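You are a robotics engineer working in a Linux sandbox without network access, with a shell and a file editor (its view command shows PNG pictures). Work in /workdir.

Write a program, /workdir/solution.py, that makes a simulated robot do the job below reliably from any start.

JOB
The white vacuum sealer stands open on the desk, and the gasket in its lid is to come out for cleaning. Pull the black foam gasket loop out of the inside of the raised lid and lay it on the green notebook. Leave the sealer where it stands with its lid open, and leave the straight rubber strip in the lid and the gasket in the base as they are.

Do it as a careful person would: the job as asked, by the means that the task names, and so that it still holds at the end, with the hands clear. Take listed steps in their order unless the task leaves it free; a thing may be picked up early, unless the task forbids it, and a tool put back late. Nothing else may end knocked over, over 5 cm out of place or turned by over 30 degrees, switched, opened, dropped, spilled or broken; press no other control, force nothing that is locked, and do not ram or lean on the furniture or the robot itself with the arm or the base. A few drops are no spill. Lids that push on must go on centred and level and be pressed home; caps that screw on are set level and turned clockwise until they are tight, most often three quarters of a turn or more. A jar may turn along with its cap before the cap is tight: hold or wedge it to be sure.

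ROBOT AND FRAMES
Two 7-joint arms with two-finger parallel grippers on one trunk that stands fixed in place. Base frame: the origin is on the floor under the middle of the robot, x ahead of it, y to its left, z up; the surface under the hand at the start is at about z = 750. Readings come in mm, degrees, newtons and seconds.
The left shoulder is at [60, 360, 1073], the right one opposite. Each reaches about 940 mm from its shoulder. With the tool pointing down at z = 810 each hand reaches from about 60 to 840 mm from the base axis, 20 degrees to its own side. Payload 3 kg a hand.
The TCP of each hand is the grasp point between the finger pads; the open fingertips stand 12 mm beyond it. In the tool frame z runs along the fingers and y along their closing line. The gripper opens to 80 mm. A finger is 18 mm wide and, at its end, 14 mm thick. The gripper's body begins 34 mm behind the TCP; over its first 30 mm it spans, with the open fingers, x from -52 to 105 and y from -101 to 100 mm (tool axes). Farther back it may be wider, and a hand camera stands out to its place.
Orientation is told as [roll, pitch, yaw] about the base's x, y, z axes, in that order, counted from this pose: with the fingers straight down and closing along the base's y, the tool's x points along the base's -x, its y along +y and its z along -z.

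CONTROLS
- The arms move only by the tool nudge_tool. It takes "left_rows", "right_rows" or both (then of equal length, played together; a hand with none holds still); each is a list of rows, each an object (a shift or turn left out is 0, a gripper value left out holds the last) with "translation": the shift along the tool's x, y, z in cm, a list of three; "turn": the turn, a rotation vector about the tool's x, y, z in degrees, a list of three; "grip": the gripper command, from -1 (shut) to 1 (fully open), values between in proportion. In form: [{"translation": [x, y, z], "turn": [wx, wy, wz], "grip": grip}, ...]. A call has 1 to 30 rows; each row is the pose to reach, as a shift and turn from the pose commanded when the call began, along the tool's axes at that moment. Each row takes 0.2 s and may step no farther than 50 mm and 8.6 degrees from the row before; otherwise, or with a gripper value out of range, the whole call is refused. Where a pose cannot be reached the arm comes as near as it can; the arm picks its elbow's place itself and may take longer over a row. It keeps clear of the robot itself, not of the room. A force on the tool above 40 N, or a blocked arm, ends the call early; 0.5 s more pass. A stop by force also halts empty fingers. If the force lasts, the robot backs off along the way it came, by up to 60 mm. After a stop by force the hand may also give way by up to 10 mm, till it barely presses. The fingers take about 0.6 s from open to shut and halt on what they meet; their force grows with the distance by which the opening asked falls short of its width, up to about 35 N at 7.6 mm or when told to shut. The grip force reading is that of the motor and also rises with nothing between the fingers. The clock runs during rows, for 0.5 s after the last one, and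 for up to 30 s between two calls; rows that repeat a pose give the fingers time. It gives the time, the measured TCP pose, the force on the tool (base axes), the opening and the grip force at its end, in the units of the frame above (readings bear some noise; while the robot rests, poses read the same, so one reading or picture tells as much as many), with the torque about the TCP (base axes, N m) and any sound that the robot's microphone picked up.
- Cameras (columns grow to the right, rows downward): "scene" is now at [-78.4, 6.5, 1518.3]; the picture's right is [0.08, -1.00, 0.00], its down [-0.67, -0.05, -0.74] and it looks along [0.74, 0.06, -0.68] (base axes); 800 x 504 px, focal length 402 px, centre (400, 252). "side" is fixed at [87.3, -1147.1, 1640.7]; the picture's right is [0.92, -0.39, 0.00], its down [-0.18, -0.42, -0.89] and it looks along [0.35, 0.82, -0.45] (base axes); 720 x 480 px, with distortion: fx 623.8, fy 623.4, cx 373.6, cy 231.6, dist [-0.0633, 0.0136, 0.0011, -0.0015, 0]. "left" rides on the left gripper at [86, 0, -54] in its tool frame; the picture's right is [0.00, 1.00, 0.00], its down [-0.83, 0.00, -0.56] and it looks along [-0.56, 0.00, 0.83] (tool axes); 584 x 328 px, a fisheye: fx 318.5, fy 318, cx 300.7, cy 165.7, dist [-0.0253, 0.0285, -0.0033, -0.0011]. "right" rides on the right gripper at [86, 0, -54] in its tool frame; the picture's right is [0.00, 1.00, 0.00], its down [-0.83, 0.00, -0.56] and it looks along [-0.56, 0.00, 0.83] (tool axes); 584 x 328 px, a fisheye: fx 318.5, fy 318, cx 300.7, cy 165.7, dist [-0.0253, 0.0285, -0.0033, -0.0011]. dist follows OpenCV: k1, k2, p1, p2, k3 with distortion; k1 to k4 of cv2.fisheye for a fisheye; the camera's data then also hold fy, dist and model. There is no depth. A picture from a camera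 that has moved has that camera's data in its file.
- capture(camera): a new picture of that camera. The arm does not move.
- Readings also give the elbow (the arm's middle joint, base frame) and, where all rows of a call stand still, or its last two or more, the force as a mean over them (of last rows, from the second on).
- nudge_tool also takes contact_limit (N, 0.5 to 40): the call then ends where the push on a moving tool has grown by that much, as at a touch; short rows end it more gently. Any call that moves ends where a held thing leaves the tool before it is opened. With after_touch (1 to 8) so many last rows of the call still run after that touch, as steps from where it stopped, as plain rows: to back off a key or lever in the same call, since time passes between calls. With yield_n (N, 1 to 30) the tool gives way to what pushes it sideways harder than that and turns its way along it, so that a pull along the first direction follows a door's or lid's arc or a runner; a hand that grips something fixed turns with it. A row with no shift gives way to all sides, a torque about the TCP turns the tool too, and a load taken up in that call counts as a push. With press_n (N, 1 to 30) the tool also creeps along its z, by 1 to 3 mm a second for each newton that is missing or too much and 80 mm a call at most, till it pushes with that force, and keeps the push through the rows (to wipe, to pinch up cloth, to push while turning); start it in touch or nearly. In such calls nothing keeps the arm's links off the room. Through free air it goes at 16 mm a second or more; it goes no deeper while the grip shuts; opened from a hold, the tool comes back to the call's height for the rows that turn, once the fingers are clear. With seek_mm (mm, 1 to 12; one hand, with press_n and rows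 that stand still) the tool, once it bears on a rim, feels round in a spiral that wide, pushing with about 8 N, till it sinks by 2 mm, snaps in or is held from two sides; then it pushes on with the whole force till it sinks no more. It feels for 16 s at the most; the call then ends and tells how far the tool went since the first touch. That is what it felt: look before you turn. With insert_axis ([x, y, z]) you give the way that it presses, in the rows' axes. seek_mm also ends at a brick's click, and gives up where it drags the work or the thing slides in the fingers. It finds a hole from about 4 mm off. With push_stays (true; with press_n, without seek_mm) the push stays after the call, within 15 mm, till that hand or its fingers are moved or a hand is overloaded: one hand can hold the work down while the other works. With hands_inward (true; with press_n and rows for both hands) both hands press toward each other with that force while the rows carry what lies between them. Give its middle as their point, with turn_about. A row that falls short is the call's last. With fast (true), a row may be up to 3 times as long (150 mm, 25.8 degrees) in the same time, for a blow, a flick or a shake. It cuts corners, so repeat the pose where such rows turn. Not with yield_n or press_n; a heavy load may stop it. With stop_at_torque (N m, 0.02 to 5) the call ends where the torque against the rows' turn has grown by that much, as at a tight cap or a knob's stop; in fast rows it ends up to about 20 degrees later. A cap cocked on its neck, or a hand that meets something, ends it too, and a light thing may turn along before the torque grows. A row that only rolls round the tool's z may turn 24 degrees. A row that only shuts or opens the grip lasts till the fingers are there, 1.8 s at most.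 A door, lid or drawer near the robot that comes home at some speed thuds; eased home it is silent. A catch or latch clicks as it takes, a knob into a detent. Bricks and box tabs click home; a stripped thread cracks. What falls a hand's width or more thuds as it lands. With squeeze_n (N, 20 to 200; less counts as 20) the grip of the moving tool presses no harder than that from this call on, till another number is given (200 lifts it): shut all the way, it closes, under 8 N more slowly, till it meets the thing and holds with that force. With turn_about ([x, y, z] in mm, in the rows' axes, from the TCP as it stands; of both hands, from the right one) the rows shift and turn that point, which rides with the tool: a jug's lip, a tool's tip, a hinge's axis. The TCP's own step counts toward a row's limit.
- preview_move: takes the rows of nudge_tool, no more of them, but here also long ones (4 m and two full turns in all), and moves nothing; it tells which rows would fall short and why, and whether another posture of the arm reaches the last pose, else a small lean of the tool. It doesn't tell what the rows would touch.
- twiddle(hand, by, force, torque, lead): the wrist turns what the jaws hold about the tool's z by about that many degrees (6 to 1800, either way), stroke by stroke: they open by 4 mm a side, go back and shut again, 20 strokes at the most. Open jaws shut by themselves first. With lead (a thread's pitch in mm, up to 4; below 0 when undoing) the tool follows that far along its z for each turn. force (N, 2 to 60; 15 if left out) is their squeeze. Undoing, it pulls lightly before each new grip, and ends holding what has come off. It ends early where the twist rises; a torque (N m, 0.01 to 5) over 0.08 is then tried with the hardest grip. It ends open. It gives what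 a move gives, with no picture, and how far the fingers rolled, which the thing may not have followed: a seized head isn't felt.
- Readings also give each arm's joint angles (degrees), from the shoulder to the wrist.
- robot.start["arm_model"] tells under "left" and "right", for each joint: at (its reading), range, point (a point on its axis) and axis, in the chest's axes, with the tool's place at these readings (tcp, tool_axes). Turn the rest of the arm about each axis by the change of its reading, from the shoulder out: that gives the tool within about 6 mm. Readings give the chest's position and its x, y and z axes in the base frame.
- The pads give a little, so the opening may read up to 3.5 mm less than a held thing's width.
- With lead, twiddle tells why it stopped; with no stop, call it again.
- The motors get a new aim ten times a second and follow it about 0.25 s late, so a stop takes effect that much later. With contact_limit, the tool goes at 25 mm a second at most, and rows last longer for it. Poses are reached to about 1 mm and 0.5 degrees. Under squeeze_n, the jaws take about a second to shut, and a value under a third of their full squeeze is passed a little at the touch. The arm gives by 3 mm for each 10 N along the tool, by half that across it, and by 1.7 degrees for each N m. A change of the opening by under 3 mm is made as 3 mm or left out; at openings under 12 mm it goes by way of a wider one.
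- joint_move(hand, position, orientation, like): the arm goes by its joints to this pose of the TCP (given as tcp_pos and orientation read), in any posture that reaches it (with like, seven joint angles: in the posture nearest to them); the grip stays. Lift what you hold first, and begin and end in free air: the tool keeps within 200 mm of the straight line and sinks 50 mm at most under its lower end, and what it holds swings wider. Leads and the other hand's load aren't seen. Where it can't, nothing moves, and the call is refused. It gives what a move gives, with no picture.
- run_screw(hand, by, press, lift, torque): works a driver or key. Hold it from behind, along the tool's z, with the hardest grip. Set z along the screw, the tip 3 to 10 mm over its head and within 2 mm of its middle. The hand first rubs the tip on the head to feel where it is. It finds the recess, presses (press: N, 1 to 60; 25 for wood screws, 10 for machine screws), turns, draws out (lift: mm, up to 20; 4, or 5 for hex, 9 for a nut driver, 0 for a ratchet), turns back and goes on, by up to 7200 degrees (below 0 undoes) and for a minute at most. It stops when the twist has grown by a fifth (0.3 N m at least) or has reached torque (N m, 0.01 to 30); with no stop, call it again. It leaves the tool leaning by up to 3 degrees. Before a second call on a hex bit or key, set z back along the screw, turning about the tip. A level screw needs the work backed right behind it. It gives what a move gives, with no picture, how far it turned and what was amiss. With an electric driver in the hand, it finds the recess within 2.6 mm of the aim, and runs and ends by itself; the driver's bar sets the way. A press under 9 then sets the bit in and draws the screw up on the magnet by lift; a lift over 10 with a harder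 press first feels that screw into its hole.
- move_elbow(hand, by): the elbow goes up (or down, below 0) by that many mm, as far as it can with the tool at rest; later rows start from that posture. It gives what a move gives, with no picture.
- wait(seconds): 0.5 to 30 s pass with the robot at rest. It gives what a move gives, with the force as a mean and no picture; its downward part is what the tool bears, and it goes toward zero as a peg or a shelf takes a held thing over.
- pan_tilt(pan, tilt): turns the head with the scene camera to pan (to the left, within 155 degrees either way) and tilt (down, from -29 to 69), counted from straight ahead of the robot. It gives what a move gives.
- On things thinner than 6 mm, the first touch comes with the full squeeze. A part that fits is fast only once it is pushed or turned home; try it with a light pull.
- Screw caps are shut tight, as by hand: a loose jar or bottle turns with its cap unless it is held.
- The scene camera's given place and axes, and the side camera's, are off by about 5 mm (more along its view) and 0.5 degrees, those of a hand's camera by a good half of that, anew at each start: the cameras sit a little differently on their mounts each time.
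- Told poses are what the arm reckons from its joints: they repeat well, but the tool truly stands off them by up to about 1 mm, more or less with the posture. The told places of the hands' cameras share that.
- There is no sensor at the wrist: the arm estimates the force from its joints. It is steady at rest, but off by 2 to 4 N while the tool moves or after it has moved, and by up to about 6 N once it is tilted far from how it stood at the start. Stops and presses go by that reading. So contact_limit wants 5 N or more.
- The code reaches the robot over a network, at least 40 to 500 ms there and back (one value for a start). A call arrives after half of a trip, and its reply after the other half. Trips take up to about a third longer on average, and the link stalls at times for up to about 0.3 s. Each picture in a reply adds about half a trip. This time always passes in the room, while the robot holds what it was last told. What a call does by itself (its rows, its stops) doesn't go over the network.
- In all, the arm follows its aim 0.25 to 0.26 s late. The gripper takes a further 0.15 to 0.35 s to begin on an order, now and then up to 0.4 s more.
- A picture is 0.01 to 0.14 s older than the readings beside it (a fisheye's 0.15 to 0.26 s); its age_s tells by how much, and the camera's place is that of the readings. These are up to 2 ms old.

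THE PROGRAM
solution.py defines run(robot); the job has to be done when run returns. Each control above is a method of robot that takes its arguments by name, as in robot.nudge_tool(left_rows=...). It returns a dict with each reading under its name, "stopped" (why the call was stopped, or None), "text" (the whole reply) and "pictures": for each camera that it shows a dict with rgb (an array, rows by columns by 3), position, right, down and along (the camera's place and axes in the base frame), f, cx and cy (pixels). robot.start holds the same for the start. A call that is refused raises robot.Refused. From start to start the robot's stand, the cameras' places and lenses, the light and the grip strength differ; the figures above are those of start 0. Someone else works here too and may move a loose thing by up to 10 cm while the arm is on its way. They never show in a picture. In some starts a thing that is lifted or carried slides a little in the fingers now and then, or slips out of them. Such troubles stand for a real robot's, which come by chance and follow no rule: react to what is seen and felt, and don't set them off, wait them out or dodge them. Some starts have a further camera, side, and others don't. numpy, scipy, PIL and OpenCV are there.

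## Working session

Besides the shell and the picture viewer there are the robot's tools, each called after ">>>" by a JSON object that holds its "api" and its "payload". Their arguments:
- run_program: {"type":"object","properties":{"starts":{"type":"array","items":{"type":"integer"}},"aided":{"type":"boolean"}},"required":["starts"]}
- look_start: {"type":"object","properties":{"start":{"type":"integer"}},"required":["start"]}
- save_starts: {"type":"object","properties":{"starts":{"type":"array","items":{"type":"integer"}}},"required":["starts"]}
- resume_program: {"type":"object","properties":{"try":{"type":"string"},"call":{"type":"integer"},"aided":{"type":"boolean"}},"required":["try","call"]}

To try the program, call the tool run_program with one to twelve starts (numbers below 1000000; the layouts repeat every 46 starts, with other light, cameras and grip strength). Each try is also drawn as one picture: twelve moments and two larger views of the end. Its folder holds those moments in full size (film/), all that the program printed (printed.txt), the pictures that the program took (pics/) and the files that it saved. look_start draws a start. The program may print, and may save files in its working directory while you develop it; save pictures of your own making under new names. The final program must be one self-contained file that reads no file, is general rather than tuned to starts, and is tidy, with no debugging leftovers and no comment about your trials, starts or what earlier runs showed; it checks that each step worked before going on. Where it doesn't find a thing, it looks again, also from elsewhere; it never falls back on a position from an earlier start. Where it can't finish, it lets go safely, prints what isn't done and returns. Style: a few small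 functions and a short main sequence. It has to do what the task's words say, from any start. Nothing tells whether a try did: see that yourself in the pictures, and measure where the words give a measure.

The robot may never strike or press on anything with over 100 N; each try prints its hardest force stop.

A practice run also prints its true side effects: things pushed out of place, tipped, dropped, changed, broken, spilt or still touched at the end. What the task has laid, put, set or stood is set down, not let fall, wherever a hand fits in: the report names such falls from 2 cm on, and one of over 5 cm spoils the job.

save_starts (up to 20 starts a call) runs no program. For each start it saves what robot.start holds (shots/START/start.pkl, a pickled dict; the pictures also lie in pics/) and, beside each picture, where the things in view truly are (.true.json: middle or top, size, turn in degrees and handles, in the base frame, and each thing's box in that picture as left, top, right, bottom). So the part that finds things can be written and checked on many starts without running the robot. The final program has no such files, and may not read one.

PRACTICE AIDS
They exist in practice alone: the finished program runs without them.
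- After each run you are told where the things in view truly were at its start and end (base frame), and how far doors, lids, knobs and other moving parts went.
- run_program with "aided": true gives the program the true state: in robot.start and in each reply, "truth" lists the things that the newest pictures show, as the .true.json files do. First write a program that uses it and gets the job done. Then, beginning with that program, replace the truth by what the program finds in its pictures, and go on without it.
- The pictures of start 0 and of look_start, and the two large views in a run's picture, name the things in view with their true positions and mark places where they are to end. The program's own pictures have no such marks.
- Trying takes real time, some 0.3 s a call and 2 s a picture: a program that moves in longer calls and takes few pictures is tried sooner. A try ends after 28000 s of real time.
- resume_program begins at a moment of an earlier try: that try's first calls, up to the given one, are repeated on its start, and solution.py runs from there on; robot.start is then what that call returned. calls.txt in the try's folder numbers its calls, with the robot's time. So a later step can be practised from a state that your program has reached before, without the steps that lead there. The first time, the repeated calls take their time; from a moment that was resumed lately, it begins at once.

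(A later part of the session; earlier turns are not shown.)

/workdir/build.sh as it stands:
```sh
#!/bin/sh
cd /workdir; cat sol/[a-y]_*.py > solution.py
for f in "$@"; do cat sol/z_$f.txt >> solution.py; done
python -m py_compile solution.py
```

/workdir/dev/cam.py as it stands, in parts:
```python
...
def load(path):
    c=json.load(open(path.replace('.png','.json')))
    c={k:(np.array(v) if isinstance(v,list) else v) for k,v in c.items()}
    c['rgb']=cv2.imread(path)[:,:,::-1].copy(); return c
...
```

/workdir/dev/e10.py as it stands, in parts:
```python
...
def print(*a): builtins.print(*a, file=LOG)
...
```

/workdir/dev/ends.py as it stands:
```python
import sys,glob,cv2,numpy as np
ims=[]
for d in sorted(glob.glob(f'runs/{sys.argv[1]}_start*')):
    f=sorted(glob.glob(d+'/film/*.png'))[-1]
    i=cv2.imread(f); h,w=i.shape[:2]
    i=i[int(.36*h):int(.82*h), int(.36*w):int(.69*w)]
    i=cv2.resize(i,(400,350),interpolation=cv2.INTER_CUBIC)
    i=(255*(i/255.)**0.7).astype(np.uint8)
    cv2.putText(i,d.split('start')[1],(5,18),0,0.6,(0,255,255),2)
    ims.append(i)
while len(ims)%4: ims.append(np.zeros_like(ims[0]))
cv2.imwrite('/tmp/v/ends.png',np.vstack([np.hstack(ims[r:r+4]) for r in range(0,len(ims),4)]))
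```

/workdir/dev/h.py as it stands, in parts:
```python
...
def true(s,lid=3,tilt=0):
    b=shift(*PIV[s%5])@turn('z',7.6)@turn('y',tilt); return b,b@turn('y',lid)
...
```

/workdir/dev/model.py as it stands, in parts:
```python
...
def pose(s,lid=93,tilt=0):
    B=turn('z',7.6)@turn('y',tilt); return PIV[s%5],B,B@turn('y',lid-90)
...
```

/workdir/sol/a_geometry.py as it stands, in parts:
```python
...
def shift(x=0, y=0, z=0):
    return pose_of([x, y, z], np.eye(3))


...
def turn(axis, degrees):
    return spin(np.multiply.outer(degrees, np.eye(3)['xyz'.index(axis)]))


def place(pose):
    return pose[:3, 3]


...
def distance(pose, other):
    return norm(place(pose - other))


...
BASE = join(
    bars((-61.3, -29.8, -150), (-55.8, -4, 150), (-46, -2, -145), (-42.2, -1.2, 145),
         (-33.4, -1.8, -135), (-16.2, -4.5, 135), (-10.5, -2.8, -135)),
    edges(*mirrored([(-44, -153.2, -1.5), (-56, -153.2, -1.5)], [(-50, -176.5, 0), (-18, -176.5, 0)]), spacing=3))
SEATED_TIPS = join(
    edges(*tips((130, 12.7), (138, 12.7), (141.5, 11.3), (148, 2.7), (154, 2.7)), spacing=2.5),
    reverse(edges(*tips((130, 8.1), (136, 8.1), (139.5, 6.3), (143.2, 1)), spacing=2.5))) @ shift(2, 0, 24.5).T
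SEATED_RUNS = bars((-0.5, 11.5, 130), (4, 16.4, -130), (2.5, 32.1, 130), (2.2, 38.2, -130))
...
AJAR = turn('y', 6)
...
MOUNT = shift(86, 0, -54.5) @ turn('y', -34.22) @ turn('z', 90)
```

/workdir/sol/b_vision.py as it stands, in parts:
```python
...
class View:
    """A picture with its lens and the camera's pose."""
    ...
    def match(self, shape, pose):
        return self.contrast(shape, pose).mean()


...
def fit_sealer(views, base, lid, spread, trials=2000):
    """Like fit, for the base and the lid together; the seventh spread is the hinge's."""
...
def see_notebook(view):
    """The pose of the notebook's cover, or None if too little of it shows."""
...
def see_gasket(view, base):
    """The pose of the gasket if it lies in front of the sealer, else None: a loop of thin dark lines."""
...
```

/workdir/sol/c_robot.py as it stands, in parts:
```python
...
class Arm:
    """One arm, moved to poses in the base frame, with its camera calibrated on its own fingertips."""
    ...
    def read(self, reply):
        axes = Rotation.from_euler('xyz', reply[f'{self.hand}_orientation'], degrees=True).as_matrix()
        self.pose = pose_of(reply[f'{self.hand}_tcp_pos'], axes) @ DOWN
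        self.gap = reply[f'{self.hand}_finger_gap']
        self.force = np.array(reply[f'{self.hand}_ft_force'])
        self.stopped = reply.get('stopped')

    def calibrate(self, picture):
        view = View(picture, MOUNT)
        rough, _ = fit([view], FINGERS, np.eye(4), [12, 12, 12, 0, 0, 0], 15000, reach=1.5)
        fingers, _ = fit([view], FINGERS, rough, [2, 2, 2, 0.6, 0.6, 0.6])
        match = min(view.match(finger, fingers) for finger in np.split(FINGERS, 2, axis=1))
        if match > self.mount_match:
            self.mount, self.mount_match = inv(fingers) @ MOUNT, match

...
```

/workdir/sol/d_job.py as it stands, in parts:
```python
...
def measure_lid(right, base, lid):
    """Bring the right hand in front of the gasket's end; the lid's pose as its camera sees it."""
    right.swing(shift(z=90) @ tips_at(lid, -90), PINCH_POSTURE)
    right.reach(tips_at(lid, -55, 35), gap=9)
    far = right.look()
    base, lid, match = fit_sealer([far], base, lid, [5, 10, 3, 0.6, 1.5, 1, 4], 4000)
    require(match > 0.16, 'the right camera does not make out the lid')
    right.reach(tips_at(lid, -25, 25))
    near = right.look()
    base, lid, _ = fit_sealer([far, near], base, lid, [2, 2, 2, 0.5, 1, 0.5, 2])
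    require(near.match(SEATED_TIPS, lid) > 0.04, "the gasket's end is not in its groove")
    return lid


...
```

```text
truly, at the start (base frame, mm): sealer lid middle [813.0, 18.0, 815.0], turned to 93.0 degrees (shut 0.0, open 93.0); notebook middle [540.0, -120.0, 756.0], turned -90.0 degrees; escape key middle [712.0, 387.0, 861.0], slid to -0.0 (shut 0.0, open 3.0); function one key middle [732.0, 355.0, 861.0], slid to -0.0 (shut 0.0, open 3.0); round mouse mat middle [617.0, 318.0, 751.0], turned -90.0 degrees; function two key middle [743.0, 339.0, 861.0], slid to -0.0 (shut 0.0, open 3.0); pink mouse middle [629.0, 355.0, 769.0], turned -8.0 degrees; grave key middle [708.0, 384.0, 840.0], slid to -0.0 (shut 0.0, open 3.0); pink mouse left button middle [620.0, 389.0, 774.0], slid to -0.0 (shut 0.0, open 1.0); one key middle [718.0, 368.0, 840.0], slid to -0.0 (shut 0.0, open 3.0); function three key middle [753.0, 323.0, 861.0], slid to -0.0 (shut 0.0, open 3.0); two key middle [728.0, 352.0, 840.0], slid to -0.0 (shut 0.0, open 3.0); three key middle [738.0, 336.0, 840.0], slid to -0.0 (shut 0.0, open 3.0); function four key middle [763.0, 307.0, 861.0], slid to -0.0 (shut 0.0, open 3.0); tab key middle [707.0, 378.0, 822.0], slid to -0.0 (shut 0.0, open 3.0); q key middle [719.0, 358.0, 822.0], slid to -0.0 (shut 0.0, open 3.0)
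truly, at the end (base frame, mm): sealer lid middle [817.0, 18.0, 813.0], turned to 100.0 degrees (shut 0.0, open 93.0); new sealing strip length middle [550.0, -474.0, 753.0], turned to -0.0 degrees (shut 0.0, open 50.0); escape key middle [712.0, 387.0, 861.0], slid to -0.0 (shut 0.0, open 3.0); pink mouse left button middle [620.0, 389.0, 774.0], slid to -0.0 (shut 0.0, open 1.0); grave key middle [708.0, 384.0, 840.0], slid to -0.0 (shut 0.0, open 3.0); new sealing strip length middle [550.0, -516.0, 753.0], turned to -0.0 degrees (shut 0.0, open 50.0); pink mouse middle [629.0, 355.0, 769.0], turned -8.0 degrees; pink mouse right button middle [647.0, 385.0, 774.0], slid to -0.0 (shut 0.0, open 1.0); one key middle [718.0, 368.0, 840.0], slid to -0.0 (shut 0.0, open 3.0); function one key middle [732.0, 355.0, 861.0], slid to -0.0 (shut 0.0, open 3.0); tab key middle [707.0, 378.0, 822.0], slid to -0.0 (shut 0.0, open 3.0); new sealing strip length middle [550.0, -558.0, 753.0], turned to 0.0 degrees (shut 0.0, open 50.0); two key middle [728.0, 352.0, 840.0], slid to -0.0 (shut 0.0, open 3.0); round mouse mat middle [617.0, 317.0, 751.0], turned -90.0 degrees; function two key middle [743.0, 339.0, 861.0], slid to -0.0 (shut 0.0, open 3.0); steel screw dish middle [612.0, -515.0, 760.0], turned -90.0 degrees
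truly, parts that move: sealer lid turns from 0 (shut) to 93 (open) degrees: 93 at the start, 93 to 100 on the way, 100 at the end; escape key slides from 0 (shut) to 3 (open) mm: -0 at the start, -0 to -0 on the way, -0 at the end; function one key slides from 0 (shut) to 3 (open) mm: -0 at the start, -0 to -0 on the way, -0 at the end; function two key slides from 0 (shut) to 3 (open) mm: -0 at the start, -0 to -0 on the way, -0 at the end; grave key slides from 0 (shut) to 3 (open) mm: -0 at the start, -0 to -0 on the way, -0 at the end; pink mouse left button slides from 0 (shut) to 1 (open) mm: -0 at the start, -0 to -0 on the way, -0 at the end; one key slides from 0 (shut) to 3 (open) mm: -0 at the start, -0 to -0 on the way, -0 at the end; function three key slides from 0 (shut) to 3 (open) mm: -0 at the start, -0 to -0 on the way, -0 at the end
Done: the gasket lies on the notebook and the sealer stands open.

start 390154: the program ran to its end; ended at 81 s after 46 calls; force stops 0; side effects: none; picture: runs/035_start390154/film.png
truly, at the start (base frame, mm): sealer lid middle [863.0, 18.0, 815.0], turned to 93.0 degrees (shut 0.0, open 93.0); notebook middle [590.0, -120.0, 756.0], turned -90.0 degrees; scrap of tape middle [687.0, 68.0, 751.0], turned -70.0 degrees; round mouse mat middle [668.0, 317.0, 751.0], turned -90.0 degrees; pink mouse middle [679.0, 355.0, 769.0], turned -8.0 degrees; new sealing strip length middle [600.0, -474.0, 753.0], turned to -0.0 degrees (shut 0.0, open 50.0); function one key middle [783.0, 355.0, 861.0], slid to -0.0 (shut 0.0, open 3.0); function two key middle [793.0, 339.0, 861.0], slid to -0.0 (shut 0.0, open 3.0); pink mouse left button middle [670.0, 389.0, 774.0], slid to -0.0 (shut 0.0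, open 1.0); function three key middle [803.0, 323.0, 861.0], slid to -0.0 (shut 0.0, open 3.0); escape key middle [762.0, 387.0, 861.0], slid to -0.0 (shut 0.0, open 3.0); function four key middle [813.0, 307.0, 861.0], slid to -0.0 (shut 0.0, open 3.0); two key middle [778.0, 352.0, 840.0], slid to -0.0 (shut 0.0, open 3.0); three key middle [788.0, 336.0, 840.0], slid to -0.0 (shut 0.0, open 3.0); one key middle [768.0, 368.0, 840.0], slid to -0.0 (shut 0.0, open 3.0); four key middle [799.0, 320.0, 840.0], slid to -0.0 (shut 0.0, open 3.0)
truly, at the end (base frame, mm): sealer lid middle [867.0, 18.0, 813.0], turned to 100.0 degrees (shut 0.0, open 93.0); new sealing strip length middle [600.0, -474.0, 753.0], turned to -0.0 degrees (shut 0.0, open 50.0); new sealing strip length middle [600.0, -516.0, 753.0], turned to -0.0 degrees (shut 0.0, open 50.0); pink mouse left button middle [670.0, 389.0, 774.0], slid to -0.0 (shut 0.0, open 1.0); escape key middle [762.0, 387.0, 861.0], slid to -0.0 (shut 0.0, open 3.0); pink mouse middle [679.0, 355.0, 769.0], turned -8.0 degrees; new sealing strip length middle [600.0, -558.0, 753.0], turned to 0.0 degrees (shut 0.0, open 50.0); pink mouse right button middle [698.0, 385.0, 774.0], slid to -0.0 (shut 0.0, open 1.0); grave key middle [758.0, 384.0, 840.0], slid to -0.0 (shut 0.0, open 3.0); round mouse mat middle [668.0, 317.0, 751.0], turned -90.0 degrees; steel screw dish middle [662.0, -515.0, 760.0], turned -90.0 degrees; one key middle [768.0, 368.0, 840.0], slid to -0.0 (shut 0.0, open 3.0); tab key middle [757.0, 378.0, 822.0], slid to -0.0 (shut 0.0, open 3.0); function one key middle [783.0, 355.0, 861.0], slid to -0.0 (shut 0.0, open 3.0); new sealing strip middle [600.0, -600.0, 754.0], turned -90.0 degrees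; two key middle [778.0, 352.0, 840.0], slid to -0.0 (shut 0.0, open 3.0)
truly, parts that move: sealer lid turns from 0 (shut) to 93 (open) degrees: 93 at the start, 93 to 100 on the way, 100 at the end; new sealing strip length turns from 0 (shut) to 50 (open) degrees: -0 at the start, -0 to -0 on the way, -0 at the end; function one key slides from 0 (shut) to 3 (open) mm: -0 at the start, -0 to -0 on the way, -0 at the end; function two key slides from 0 (shut) to 3 (open) mm: -0 at the start, -0 to -0 on the way, -0 at the end; pink mouse left button slides from 0 (shut) to 1 (open) mm: -0 at the start, -0 to -0 on the way, -0 at the end; function three key slides from 0 (shut) to 3 (open) mm: -0 at the start, -0 to -0 on the way, -0 at the end; escape key slides from 0 (shut) to 3 (open) mm: -0 at the start, -0 to -0 on the way, -0 at the end; function four key slides from 0 (shut) to 3 (open) mm: -0 at the start, -0 to -0 on the way, -0 at the end
Done: the gasket lies on the notebook and the sealer stands open.

start 812733: the program ran to its end; ended at 81 s after 46 calls; force stops 0; side effects: none; picture: runs/035_start812733/film.png
truly, at the start (base frame, mm): sealer lid middle [763.0, 18.0, 815.0], turned to 93.0 degrees (shut 0.0, open 93.0); function one key middle [683.0, 355.0, 861.0], slid to -0.0 (shut 0.0, open 3.0); function two key middle [693.0, 339.0, 861.0], slid to -0.0 (shut 0.0, open 3.0); escape key middle [662.0, 387.0, 861.0], slid to -0.0 (shut 0.0, open 3.0); function three key middle [703.0, 323.0, 861.0], slid to -0.0 (shut 0.0, open 3.0); function four key middle [713.0, 307.0, 861.0], slid to -0.0 (shut 0.0, open 3.0); two key middle [678.0, 352.0, 840.0], slid to -0.0 (shut 0.0, open 3.0); one key middle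 [668.0, 368.0, 840.0], slid to -0.0 (shut 0.0, open 3.0); three key middle [688.0, 336.0, 840.0], slid to -0.0 (shut 0.0, open 3.0); grave key middle [658.0, 384.0, 840.0], slid to -0.0 (shut 0.0, open 3.0); four key middle [699.0, 320.0, 840.0], slid to -0.0 (shut 0.0, open 3.0); five key middle [709.0, 304.0, 840.0], slid to -0.0 (shut 0.0, open 3.0); q key middle [669.0, 358.0, 822.0], slid to -0.0 (shut 0.0, open 3.0); function five key middle [728.0, 283.0, 861.0], slid to -0.0 (shut 0.0, open 3.0); w key middle [680.0, 342.0, 822.0], slid to -0.0 (shut 0.0, open 3.0); tab key middle [657.0, 378.0, 822.0], slid to -0.0 (shut 0.0, open 3.0)
truly, at the end (base frame, mm): sealer lid middle [767.0, 18.0, 813.0], turned to 100.0 degrees (shut 0.0, open 93.0); escape key middle [662.0, 387.0, 861.0], slid to -0.0 (shut 0.0, open 3.0); grave key middle [658.0, 384.0, 840.0], slid to -0.0 (shut 0.0, open 3.0); pink mouse left button middle [570.0, 389.0, 774.0], slid to -0.0 (shut 0.0, open 1.0); function one key middle [683.0, 355.0, 861.0], slid to -0.0 (shut 0.0, open 3.0); one key middle [668.0, 368.0, 840.0], slid to -0.0 (shut 0.0, open 3.0); tab key middle [657.0, 378.0, 822.0], slid to -0.0 (shut 0.0, open 3.0); new sealing strip length middle [500.0, -474.0, 753.0], turned to -0.0 degrees (shut 0.0, open 50.0); pink mouse right button middle [598.0, 385.0, 774.0], slid to -0.0 (shut 0.0, open 1.0); function two key middle [693.0, 339.0, 861.0], slid to -0.0 (shut 0.0, open 3.0); two key middle [678.0, 352.0, 840.0], slid to -0.0 (shut 0.0, open 3.0); pink mouse middle [579.0, 355.0, 769.0], turned -8.0 degrees; q key middle [669.0, 358.0, 822.0], slid to -0.0 (shut 0.0, open 3.0); caps lock key middle [654.0, 374.0, 803.0], slid to -0.0 (shut 0.0, open 3.0);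 new sealing strip length middle [500.0, -516.0, 753.0], turned to -0.0 degrees (shut 0.0, open 50.0); three key middle [688.0, 336.0, 840.0], slid to -0.0 (shut 0.0, open 3.0)
truly, parts that move: sealer lid turns from 0 (shut) to 93 (open) degrees: 93 at the start, 93 to 100 on the way, 100 at the end; function one key slides from 0 (shut) to 3 (open) mm: -0 at the start, -0 to -0 on the way, -0 at the end; function two key slides from 0 (shut) to 3 (open) mm: -0 at the start, -0 to -0 on the way, -0 at the end; escape key slides from 0 (shut) to 3 (open) mm: -0 at the start, -0 to -0 on the way, -0 at the end; function three key slides from 0 (shut) to 3 (open) mm: -0 at the start, -0 to -0 on the way, -0 at the end; function four key slides from 0 (shut) to 3 (open) mm: -0 at the start, -0 to -0 on the way, -0 at the end; two key slides from 0 (shut) to 3 (open) mm: -0 at the start, -0 to -0 on the way, -0 at the end; one key slides from 0 (shut) to 3 (open) mm: -0 at the start, -0 to -0 on the way, -0 at the end
Done: the gasket lies on the notebook and the sealer stands open.
```

```bash
cd /workdir && python dev/ends.py 035; diff <(cut -d' ' -f4 runs/035_start204/calls.txt) <(cut -d' ' -f4 runs/035_start205/calls.txt); sed -n 18,34p runs/035_start205/calls.txt | tr '\n' ';'
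```

```text
35a36,38
> pan_tilt
> wait
> capture
18 35.4 s nudge_tool;19 36.5 s wait;20 36.7 s capture;21 39.2 s nudge_tool;22 40.3 s wait;23 40.4 s capture;24 43.8 s nudge_tool;25 45.0 s nudge_tool;26 46.6 s nudge_tool;27 48.3 s nudge_tool;28 50.9 s nudge_tool;29 52.7 s nudge_tool;30 54.4 s nudge_tool;31 56.0 s nudge_tool;32 57.6 s nudge_tool;33 62.5 s nudge_tool;34 63.6 s wait;
```

View /tmp/v/ends.png

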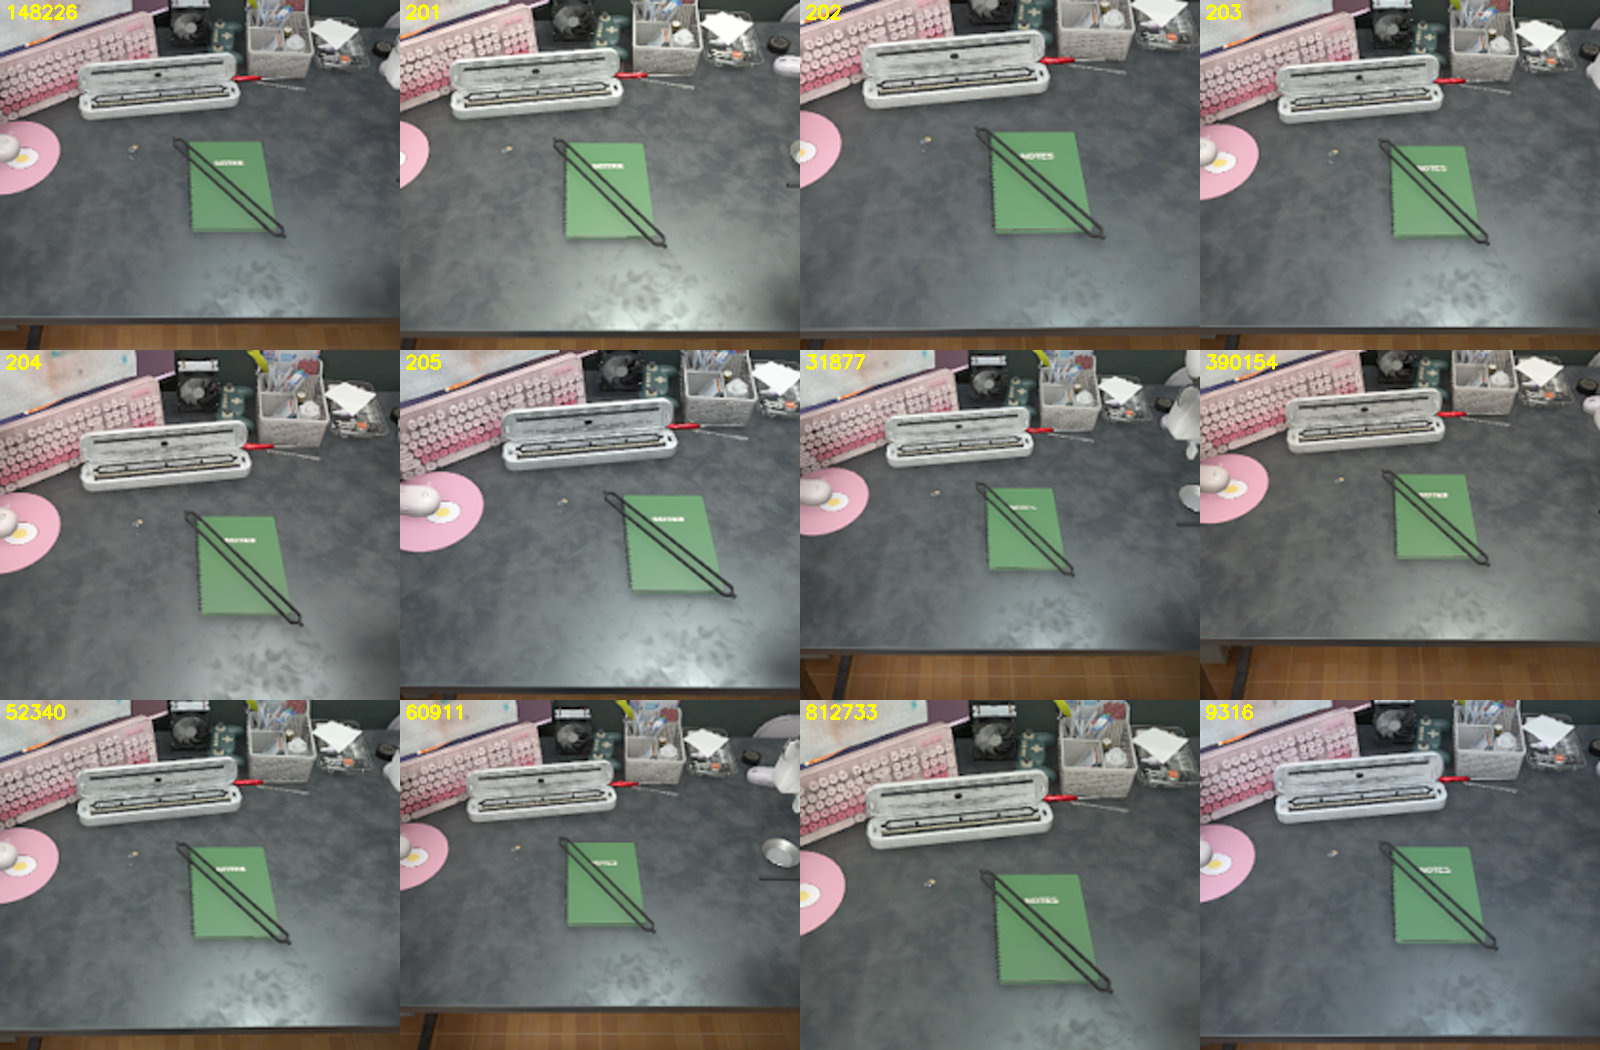

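```bash
cd /workdir && cat > dev/c4.py <<'P'
exec(open('/workdir/dev/h.py').read())
from multiprocessing import Pool
D=[d for d in sorted(glob.glob('runs/03[015]_*')) if d!='runs/031_start9316']
_fs,_f=fit_sealer,fit
def one(d):
    M={}
    global fit_sealer,fit
    P=lambda n:[load(f) for f in sorted(glob.glob(f'{d}/pics/*_{n}.png'))]
    def views(hand):
        ps=P(hand); a=Arm.__new__(Arm); a.mount,a.mount_match=MOUNT,0; a.calibrate(ps[0]); M['cal_'+hand]=a.mount_match
        return [View(p,View(p).pose@inv(MOUNT)@a.mount) for p in ps[1:]]
    L,R=views('left'),views('right'); S=[View(p) for p in P('scene')[1:]]
    g=shift(700,0,784)
    b,l,M['head>.15']=_fs([S[0]],g,g@AJAR,[250,350,0,0,0,35,4],25000); M['seated>.1']=S[0].match(SEATED_RUNS,l)
    b2,l2,M['head_end>.15']=_fs([S[-1]],g,g@AJAR,[250,350,0,0,0,35,4],25000); M['unseated<.1']=S[-1].match(SEATED_RUNS,l2)
    b,l,M['left_far>.17']=_fs([L[0]],b,b@AJAR,[30,30,2,0,0,2,5],8000)
    b,l,_=_fs(L[:2],b,l,[3,5,3,.5,.5,.6,2]); M['left_near>.12']=L[1].match(BASE,b)
    t=min((true(s)[0] for s in range(5)),key=lambda t:distance(t,b))
    for a,e in zip('xyz',place(inv(t)@b)): M['left_err_'+a]=e
    rb,rl,M['right_far>.16']=_fs([R[0]],b@turn('y',-1),b@turn('y',8),[5,10,3,.6,1.5,1,4],4000)
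    rb,rl,_=_fs(R[:2],rb,rl,[2,2,2,.5,1,.5,2]); M['tips>.04']=R[1].match(SEATED_TIPS,rl)
    tl=t@turn('y',9)@shift(0,-142.8,19)@turn('x',34)
    for a,e in zip(('depth','along','across'),place(inv(tl)@rl@shift(0,-142.8,19))): M['pinch_'+a]=e
    got=[]
    def fit(*a,**k): r=_f(*a,**k); got.append(r[1]); return r
    for k,v in (('nb_head>.4',S[0]),('nb_hand>.4',R[2]),('nb_end>.4',S[-1])): n=see_notebook(v); M[k]=got[-1]
    fit=_f
    q=see_gasket(S[-1],b2); M['end_off<50']=distance(q,n)
    return M
if __name__=='__main__':
    R=Pool(2).map(one,D); print(len(R))
    for k in R[0]:
        v=np.array([r[k] for r in R]); print(f'{k:15s}',np.sort(v)[:3],round(float(np.median(v)),2),np.sort(v)[-3:],D[v.argmin()][9:],D[v.argmax()][9:])
P
OMP_NUM_THREADS=1 timeout 560 python dev/c4.py
```

```text
35
cal_left        [0.33 0.35 0.37] 0.46 [0.56 0.56 0.57] start7405 start202
cal_right       [0.39 0.4  0.4 ] 0.5 [0.54 0.55 0.56] start204 start23057
head>.15        [0.28 0.29 0.3 ] 0.38 [0.5  0.51 0.52] start23057 start5872
seated>.1       [0.24 0.26 0.26] 0.33 [0.43 0.45 0.46] start23057 start112
head_end>.15    [0.2  0.21 0.22] 0.27 [0.37 0.37 0.38] start31877 start45683
unseated<.1     [-0.06 -0.05 -0.05] -0.03 [-0.02 -0.02 -0.02] start203 start77120
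left_far>.17    [0.29 0.29 0.3 ] 0.36 [0.41 0.42 0.43] start201 start202
left_near>.12   [0.33 0.33 0.34] 0.39 [0.45 0.45 0.46] start201 start110
left_err_x      [-0.65 -0.59 -0.58] 0.38 [1.4  1.52 1.84] start110 start52340
left_err_y      [1.81 1.99 2.23] 4.27 [8.03 8.23 8.8 ] start6239 start148226
left_err_z      [-0.98 -0.96 -0.81] 0.2 [0.98 1.05 1.1 ] start202 start6239
right_far>.16   [0.25 0.27 0.27] 0.31 [0.34 0.35 0.36] start201 start31877
tips>.04        [0.07 0.09 0.09] 0.12 [0.16 0.17 0.18] start205 start23057
pinch_depth     [-1.11 -1.09 -1.09] -0.17 [0.3  0.44 0.45] start104 start202
pinch_along     [-0.48 -0.29 -0.22] 0.53 [1.91 2.1  2.23] start2013 start60911
pinch_across    [-1.15 -1.06 -0.85] 0.06 [1.   1.14 1.98] start5872 start23057
nb_head>.4      [0.68 0.71 0.71] 0.82 [0.92 0.92 0.93] start107 start10444
nb_hand>.4      [0.38 0.39 0.4 ] 0.57 [0.63 0.67 0.69] start204 start110
nb_end>.4       [0.66 0.7  0.7 ] 0.79 [0.88 0.89 0.9 ] start107 start10444
end_off<50      [ 9.69  9.9  10.06] 12.15 [15.59 15.91 18.92] start77120 start10444
```

```bash
cd /workdir && cat > dev/c5.py <<'P'
exec(open('/workdir/dev/h.py').read())
from multiprocessing import Pool
D=[d for d in sorted(glob.glob('runs/03[015]_*')) if d!='runs/031_start9316']
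def one(d):
    ps=[load(f) for f in sorted(glob.glob(f'{d}/pics/*_right.png'))]
    a=Arm.__new__(Arm); a.mount,a.mount_match=MOUNT,0; a.calibrate(ps[0])
    R=[View(p,View(p).pose@inv(MOUNT)@a.mount) for p in ps[1:3]]
    t=min((true(s)[0] for s in range(5)),key=lambda t:norm(place(R[0].pose-t)[:2]-REF))
    out=[]
    for dy in (0,-8,10,14,18):
        b=t@shift(0,dy,0)
        rb,rl,m=fit_sealer([R[0]],b@turn('y',-1),b@turn('y',8),[5,10,3,.6,1.5,1,4],4000)
        rb,rl,_=fit_sealer(R,rb,rl,[2,2,2,.5,1,.5,2]); out.append(place(rl@shift(0,-142.8,19)))
    return norm(np.array(out[1:])-out[0],axis=1)
p=load(sorted(glob.glob('runs/030_start101/pics/*_right.png'))[1]); REF=p['position'][:2]-[799,16]
if __name__=='__main__':
    R=np.array(Pool(2).map(one,D)); print(np.median(R,0),R.max(0),(R>1.5).sum(0))
P
OMP_NUM_THREADS=1 timeout 560 python dev/c5.py
```

```text
[0.22 0.18 0.26 0.52] [ 5.59  1.08  1.04 12.58] [ 1  0  0 10]
```

```bash
cd /workdir && python - <<'P'
s=open('dev/c5.py').read()
a=s.index("    out=[]"); b=s.index("p=load(sorted")
s=s[:a]+'''    res=[]; ref=None
    for y1,n1,y2 in ((10,4000,2),(16,6000,2),(16,6000,8)):
        out=[]
        for dy in (0,-14,-8,-4,4,8,14,18):
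            b=t@shift(0,dy,0)
            rb,rl,m=fit_sealer([R[0]],b@turn('y',-1),b@turn('y',8),[5,y1,3,.6,1.5,1,4],n1)
            rb,rl,_=fit_sealer(R,rb,rl,[2,y2,2,.5,1,.5,2]); out.append(place(rl@shift(0,-142.8,19)))
        res.append(out)
    res=np.array(res); return norm(res-np.median(res.reshape(-1,3),0),axis=-1)
'''+s[b:].replace("print(np.median(R,0),R.max(0),(R>1.5).sum(0))","print(np.median(R,0),R.max(0),(R>1.5).sum(0),sep='\\n')")
open('dev/c5.py','w').write(s)
P
OMP_NUM_THREADS=1 timeout 575 python dev/c5.py
```

```text
(no output)
```

```bash
cd /workdir && OMP_NUM_THREADS=1 python dev/c5.py > /tmp/v/c5.txt 2>&1; cat /tmp/v/c5.txt
```

```text
Still running in the background as job /tmp/bash_jobs.1000/d353eda349bb (pid 6831).
```

```bash
cat /tmp/v/c5.txt; ps aux | grep c5 | head -5
```

```text
agent     7156  0.0  0.0   4320  2636 ?        S    08:43   0:00 grep c5
```

```bash
cat /tmp/v/c5.txt
```

```text
[[0.15 4.89 0.23 0.14 0.17 0.11 0.21 0.41]
 [0.13 0.15 0.16 0.11 0.16 0.11 0.13 0.14]
 [0.14 0.26 0.28 0.17 0.14 0.14 0.16 0.19]]
[[ 0.69 15.15  5.63  0.78  0.69  0.55  1.   12.63]
 [ 0.46  4.17  0.66  0.64  0.75  4.48  0.47  0.74]
 [ 0.5   4.2   0.67  1.01  0.95  0.7   0.55  0.72]]
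[[ 0 21  1  0  0  0  0 10]
 [ 0  1  0  0  0  1  0  0]
 [ 0  1  0  0  0  0  0  0]]
```

```bash
cd /workdir && cp solution.py dev/final_v2.py && sed -i 's/\[5, 10, 3, 0.6, 1.5, 1, 4\], 4000/[5, 16, 3, 0.6, 1.5, 1, 4], 6000/; s/\[2, 2, 2, 0.5, 1, 0.5, 2\]/[2, 8, 2, 0.5, 1, 0.5, 2]/' sol/d_job.py && ./build.sh && diff dev/final_v2.py solution.py; md5sum solution.py
```

```text
431c431
<     base, lid, match = fit_sealer([far], base, lid, [5, 10, 3, 0.6, 1.5, 1, 4], 4000)
---
>     base, lid, match = fit_sealer([far], base, lid, [5, 16, 3, 0.6, 1.5, 1, 4], 6000)
435c435
<     base, lid, _ = fit_sealer([far, near], base, lid, [2, 2, 2, 0.5, 1, 0.5, 2])
---
>     base, lid, _ = fit_sealer([far, near], base, lid, [2, 8, 2, 0.5, 1, 0.5, 2])
89425e37cb854ea8e9d80e9d6ae779f0  solution.py
```

>>> {"api": "run_program", "payload": {"starts": [301,302,303,304,305,306,17219,88031,204577,466120,651908,930345]}}

```text
start 301: the program ran to its end; ended at 83 s after 46 calls; force stops 0; side effects: none; picture: runs/036_start301/film.png
truly, at the start (base frame, mm): sealer lid middle [763.0, 18.0, 815.0], turned to 93.0 degrees (shut 0.0, open 93.0); escape key middle [662.0, 387.0, 861.0], slid to -0.0 (shut 0.0, open 3.0); function one key middle [683.0, 355.0, 861.0], slid to -0.0 (shut 0.0, open 3.0); function two key middle [693.0, 339.0, 861.0], slid to -0.0 (shut 0.0, open 3.0); function three key middle [703.0, 323.0, 861.0], slid to -0.0 (shut 0.0, open 3.0); grave key middle [658.0, 384.0, 840.0], slid to -0.0 (shut 0.0, open 3.0); one key middle [668.0, 368.0, 840.0], slid to -0.0 (shut 0.0, open 3.0); two key middle [678.0, 352.0, 840.0], slid to -0.0 (shut 0.0, open 3.0); three key middle [688.0, 336.0, 840.0], slid to -0.0 (shut 0.0, open 3.0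); function four key middle [713.0, 307.0, 861.0], slid to -0.0 (shut 0.0, open 3.0); four key middle [699.0, 320.0, 840.0], slid to -0.0 (shut 0.0, open 3.0); tab key middle [657.0, 378.0, 822.0], slid to -0.0 (shut 0.0, open 3.0); q key middle [669.0, 358.0, 822.0], slid to -0.0 (shut 0.0, open 3.0); w key middle [680.0, 342.0, 822.0], slid to -0.0 (shut 0.0, open 3.0); five key middle [709.0, 304.0, 840.0], slid to -0.0 (shut 0.0, open 3.0); function five key middle [728.0, 283.0, 861.0], slid to -0.0 (shut 0.0, open 3.0)
truly, at the end (base frame, mm): sealer lid middle [767.0, 18.0, 813.0], turned to 100.0 degrees (shut 0.0, open 93.0); escape key middle [662.0, 387.0, 861.0], slid to -0.0 (shut 0.0, open 3.0); grave key middle [658.0, 384.0, 840.0], slid to -0.0 (shut 0.0, open 3.0); pink mouse left button middle [570.0, 389.0, 774.0], slid to -0.0 (shut 0.0, open 1.0); function one key middle [683.0, 355.0, 861.0], slid to -0.0 (shut 0.0, open 3.0); one key middle [668.0, 368.0, 840.0], slid to -0.0 (shut 0.0, open 3.0); tab key middle [657.0, 378.0, 822.0], slid to -0.0 (shut 0.0, open 3.0); new sealing strip length middle [500.0, -474.0, 753.0], turned to -0.0 degrees (shut 0.0, open 50.0); pink mouse right button middle [598.0, 385.0, 774.0], slid to -0.0 (shut 0.0, open 1.0); two key middle [678.0, 352.0, 840.0], slid to -0.0 (shut 0.0, open 3.0); function two key middle [693.0, 339.0, 861.0], slid to -0.0 (shut 0.0, open 3.0); pink mouse middle [579.0, 355.0, 769.0], turned -8.0 degrees; q key middle [669.0, 358.0, 822.0], slid to -0.0 (shut 0.0, open 3.0); caps lock key middle [654.0, 374.0, 803.0], slid to -0.0 (shut 0.0, open 3.0); new sealing strip length middle [500.0, -516.0, 753.0], turned to -0.0 degrees (shut 0.0, open 50.0); three key middle [688.0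, 336.0, 840.0], slid to -0.0 (shut 0.0, open 3.0)
truly, parts that move: sealer lid turns from 0 (shut) to 93 (open) degrees: 93 at the start, 93 to 100 on the way, 100 at the end; escape key slides from 0 (shut) to 3 (open) mm: -0 at the start, -0 to -0 on the way, -0 at the end; function one key slides from 0 (shut) to 3 (open) mm: -0 at the start, -0 to -0 on the way, -0 at the end; function two key slides from 0 (shut) to 3 (open) mm: -0 at the start, -0 to -0 on the way, -0 at the end; function three key slides from 0 (shut) to 3 (open) mm: -0 at the start, -0 to -0 on the way, -0 at the end; grave key slides from 0 (shut) to 3 (open) mm: -0 at the start, -0 to -0 on the way, -0 at the end; one key slides from 0 (shut) to 3 (open) mm: -0 at the start, -0 to -0 on the way, -0 at the end; two key slides from 0 (shut) to 3 (open) mm: -0 at the start, -0 to -0 on the way, -0 at the end
Done: the gasket lies on the notebook and the sealer stands open.

start 302: the program ran to its end; ended at 86 s after 46 calls; force stops 0; side effects: none; picture: runs/036_start302/film.png
truly, at the start (base frame, mm): sealer lid middle [813.0, -32.0, 815.0], turned to 93.0 degrees (shut 0.0, open 93.0); notebook middle [540.0, -170.0, 756.0], turned -90.0 degrees; escape key middle [712.0, 337.0, 861.0], slid to -0.0 (shut 0.0, open 3.0); function one key middle [732.0, 305.0, 861.0], slid to -0.0 (shut 0.0, open 3.0); grave key middle [708.0, 334.0, 840.0], slid to -0.0 (shut 0.0, open 3.0); function two key middle [743.0, 289.0, 861.0], slid to -0.0 (shut 0.0, open 3.0); one key middle [718.0, 318.0, 840.0], slid to -0.0 (shut 0.0, open 3.0); pink mouse left button middle [620.0, 339.0, 774.0], slid to -0.0 (shut 0.0, open 1.0); two key middle [728.0, 302.0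, 840.0], slid to -0.0 (shut 0.0, open 3.0); function three key middle [753.0, 273.0, 861.0], slid to -0.0 (shut 0.0, open 3.0); pink mouse middle [629.0, 305.0, 769.0], turned -8.0 degrees; round mouse mat middle [618.0, 267.0, 751.0], turned -90.0 degrees; tab key middle [707.0, 328.0, 822.0], slid to -0.0 (shut 0.0, open 3.0); three key middle [738.0, 286.0, 840.0], slid to -0.0 (shut 0.0, open 3.0); function four key middle [763.0, 257.0, 861.0], slid to -0.0 (shut 0.0, open 3.0); q key middle [719.0, 308.0, 822.0], slid to -0.0 (shut 0.0, open 3.0)
truly, at the end (base frame, mm): sealer lid middle [817.0, -32.0, 813.0], turned to 100.0 degrees (shut 0.0, open 93.0); escape key middle [712.0, 337.0, 861.0], slid to -0.0 (shut 0.0, open 3.0); pink mouse left button middle [620.0, 339.0, 774.0], slid to -0.0 (shut 0.0, open 1.0); new sealing strip length middle [550.0, -524.0, 753.0], turned to -0.0 degrees (shut 0.0, open 50.0); grave key middle [708.0, 334.0, 840.0], slid to -0.0 (shut 0.0, open 3.0); pink mouse right button middle [648.0, 335.0, 774.0], slid to -0.0 (shut 0.0, open 1.0); one key middle [718.0, 318.0, 840.0], slid to -0.0 (shut 0.0, open 3.0); pink mouse middle [629.0, 305.0, 769.0], turned -8.0 degrees; tab key middle [707.0, 328.0, 822.0], slid to -0.0 (shut 0.0, open 3.0); function one key middle [732.0, 305.0, 861.0], slid to -0.0 (shut 0.0, open 3.0); new sealing strip length middle [550.0, -566.0, 753.0], turned to -0.0 degrees (shut 0.0, open 50.0); two key middle [728.0, 302.0, 840.0], slid to -0.0 (shut 0.0, open 3.0); caps lock key middle [704.0, 324.0, 803.0], slid to -0.0 (shut 0.0, open 3.0); q key middle [719.0, 308.0, 822.0], slid to -0.0 (shut 0.0, open 3.0); function two key middle [743.0, 289.0, 861.0], slid to -0.0 (shut 0.0, open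 3.0); round mouse mat middle [618.0, 267.0, 751.0], turned -90.0 degrees
truly, parts that move: sealer lid turns from 0 (shut) to 93 (open) degrees: 93 at the start, 93 to 100 on the way, 100 at the end; escape key slides from 0 (shut) to 3 (open) mm: -0 at the start, -0 to -0 on the way, -0 at the end; function one key slides from 0 (shut) to 3 (open) mm: -0 at the start, -0 to -0 on the way, -0 at the end; grave key slides from 0 (shut) to 3 (open) mm: -0 at the start, -0 to -0 on the way, -0 at the end; function two key slides from 0 (shut) to 3 (open) mm: -0 at the start, -0 to -0 on the way, -0 at the end; one key slides from 0 (shut) to 3 (open) mm: -0 at the start, -0 to -0 on the way, -0 at the end; pink mouse left button slides from 0 (shut) to 1 (open) mm: -0 at the start, -0 to -0 on the way, -0 at the end; two key slides from 0 (shut) to 3 (open) mm: -0 at the start, -0 to -0 on the way, -0 at the end
Done: the gasket lies on the notebook and the sealer stands open.

start 303: the program ran to its end; ended at 84 s after 46 calls; force stops 0; side effects: none; picture: runs/036_start303/film.png
truly, at the start (base frame, mm): sealer lid middle [813.0, 68.0, 815.0], turned to 93.0 degrees (shut 0.0, open 93.0); notebook middle [540.0, -70.0, 756.0], turned -90.0 degrees; rubber sealing strip length middle [821.0, -58.0, 829.0], turned to -0.0 degrees (shut 0.0, open 50.0); right release button middle [793.0, -115.0, 768.0], slid to -0.0 (shut 0.0, open 3.0); rubber sealing strip length middle [815.0, -17.0, 829.0], turned to 0.0 degrees (shut 0.0, open 50.0); crumpled tissue middle [897.0, -255.0, 821.0]; steel pry tool middle [839.0, -222.0, 751.0], turned -104.0 degrees; round mouse mat middle [617.0, 368.0, 751.0], turned -90.0 degrees; new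 sealing strip length middle [550.0, -424.0, 753.0], turned to -0.0 degrees (shut 0.0, open 50.0); scrap of tape middle [637.0, 118.0, 751.0], turned -70.0 degrees; pink mouse middle [629.0, 405.0, 769.0], turned -8.0 degrees; rubber sealing strip length middle [810.0, 25.0, 829.0], turned to 0.2 degrees (shut 0.0, open 50.0); red screwdriver middle [859.0, -185.0, 757.0], turned -178.0 degrees; function one key middle [732.0, 405.0, 861.0], slid to -0.0 (shut 0.0, open 3.0); function two key middle [743.0, 389.0, 861.0], slid to -0.0 (shut 0.0, open 3.0); escape key middle [712.0, 437.0, 861.0], slid to -0.0 (shut 0.0, open 3.0)
truly, at the end (base frame, mm): sealer lid middle [817.0, 68.0, 813.0], turned to 100.0 degrees (shut 0.0, open 93.0); new sealing strip length middle [550.0, -424.0, 753.0], turned to -0.0 degrees (shut 0.0, open 50.0); new sealing strip length middle [550.0, -466.0, 753.0], turned to -0.0 degrees (shut 0.0, open 50.0); escape key middle [712.0, 437.0, 861.0], slid to -0.0 (shut 0.0, open 3.0); pink mouse left button middle [620.0, 439.0, 774.0], slid to -0.0 (shut 0.0, open 1.0); new sealing strip length middle [550.0, -508.0, 753.0], turned to 0.0 degrees (shut 0.0, open 50.0); grave key middle [708.0, 434.0, 840.0], slid to -0.0 (shut 0.0, open 3.0); pink mouse middle [629.0, 405.0, 769.0], turned -8.0 degrees; function one key middle [732.0, 405.0, 861.0], slid to -0.0 (shut 0.0, open 3.0); one key middle [718.0, 418.0, 840.0], slid to -0.0 (shut 0.0, open 3.0); pink mouse right button middle [647.0, 435.0, 774.0], slid to -0.0 (shut 0.0, open 1.0); steel screw dish middle [612.0, -465.0, 760.0], turned -90.0 degrees; round mouse mat middle [617.0, 367.0, 751.0], turned -90.0 degrees; tab key middle [707.0, 428.0, 822.0], slid to -0.0 (shut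 0.0, open 3.0); new sealing strip middle [550.0, -550.0, 754.0], turned -90.0 degrees; two key middle [728.0, 402.0, 840.0], slid to -0.0 (shut 0.0, open 3.0)
truly, parts that move: sealer lid turns from 0 (shut) to 93 (open) degrees: 93 at the start, 93 to 100 on the way, 100 at the end; rubber sealing strip length turns from 0 (shut) to 50 (open) degrees: -0 at the start, -0 to -0 on the way, -0 at the end; right release button slides from 0 (shut) to 3 (open) mm: -0 at the start, -0 to -0 on the way, -0 at the end; rubber sealing strip length turns from 0 (shut) to 50 (open) degrees: 0 at the start, 0 to 0 on the way, -0 at the end; new sealing strip length turns from 0 (shut) to 50 (open) degrees: -0 at the start, -0 to -0 on the way, -0 at the end; rubber sealing strip length turns from 0 (shut) to 50 (open) degrees: 0.2 at the start, 0.2 to 0.2 on the way, 0.2 at the end; function one key slides from 0 (shut) to 3 (open) mm: -0 at the start, -0 to -0 on the way, -0 at the end; function two key slides from 0 (shut) to 3 (open) mm: -0 at the start, -0 to -0 on the way, -0 at the end
Done: the gasket lies on the notebook and the sealer stands open.

start 304: the program ran to its end; ended at 80 s after 46 calls; force stops 0; side effects: none; picture: runs/036_start304/film.png
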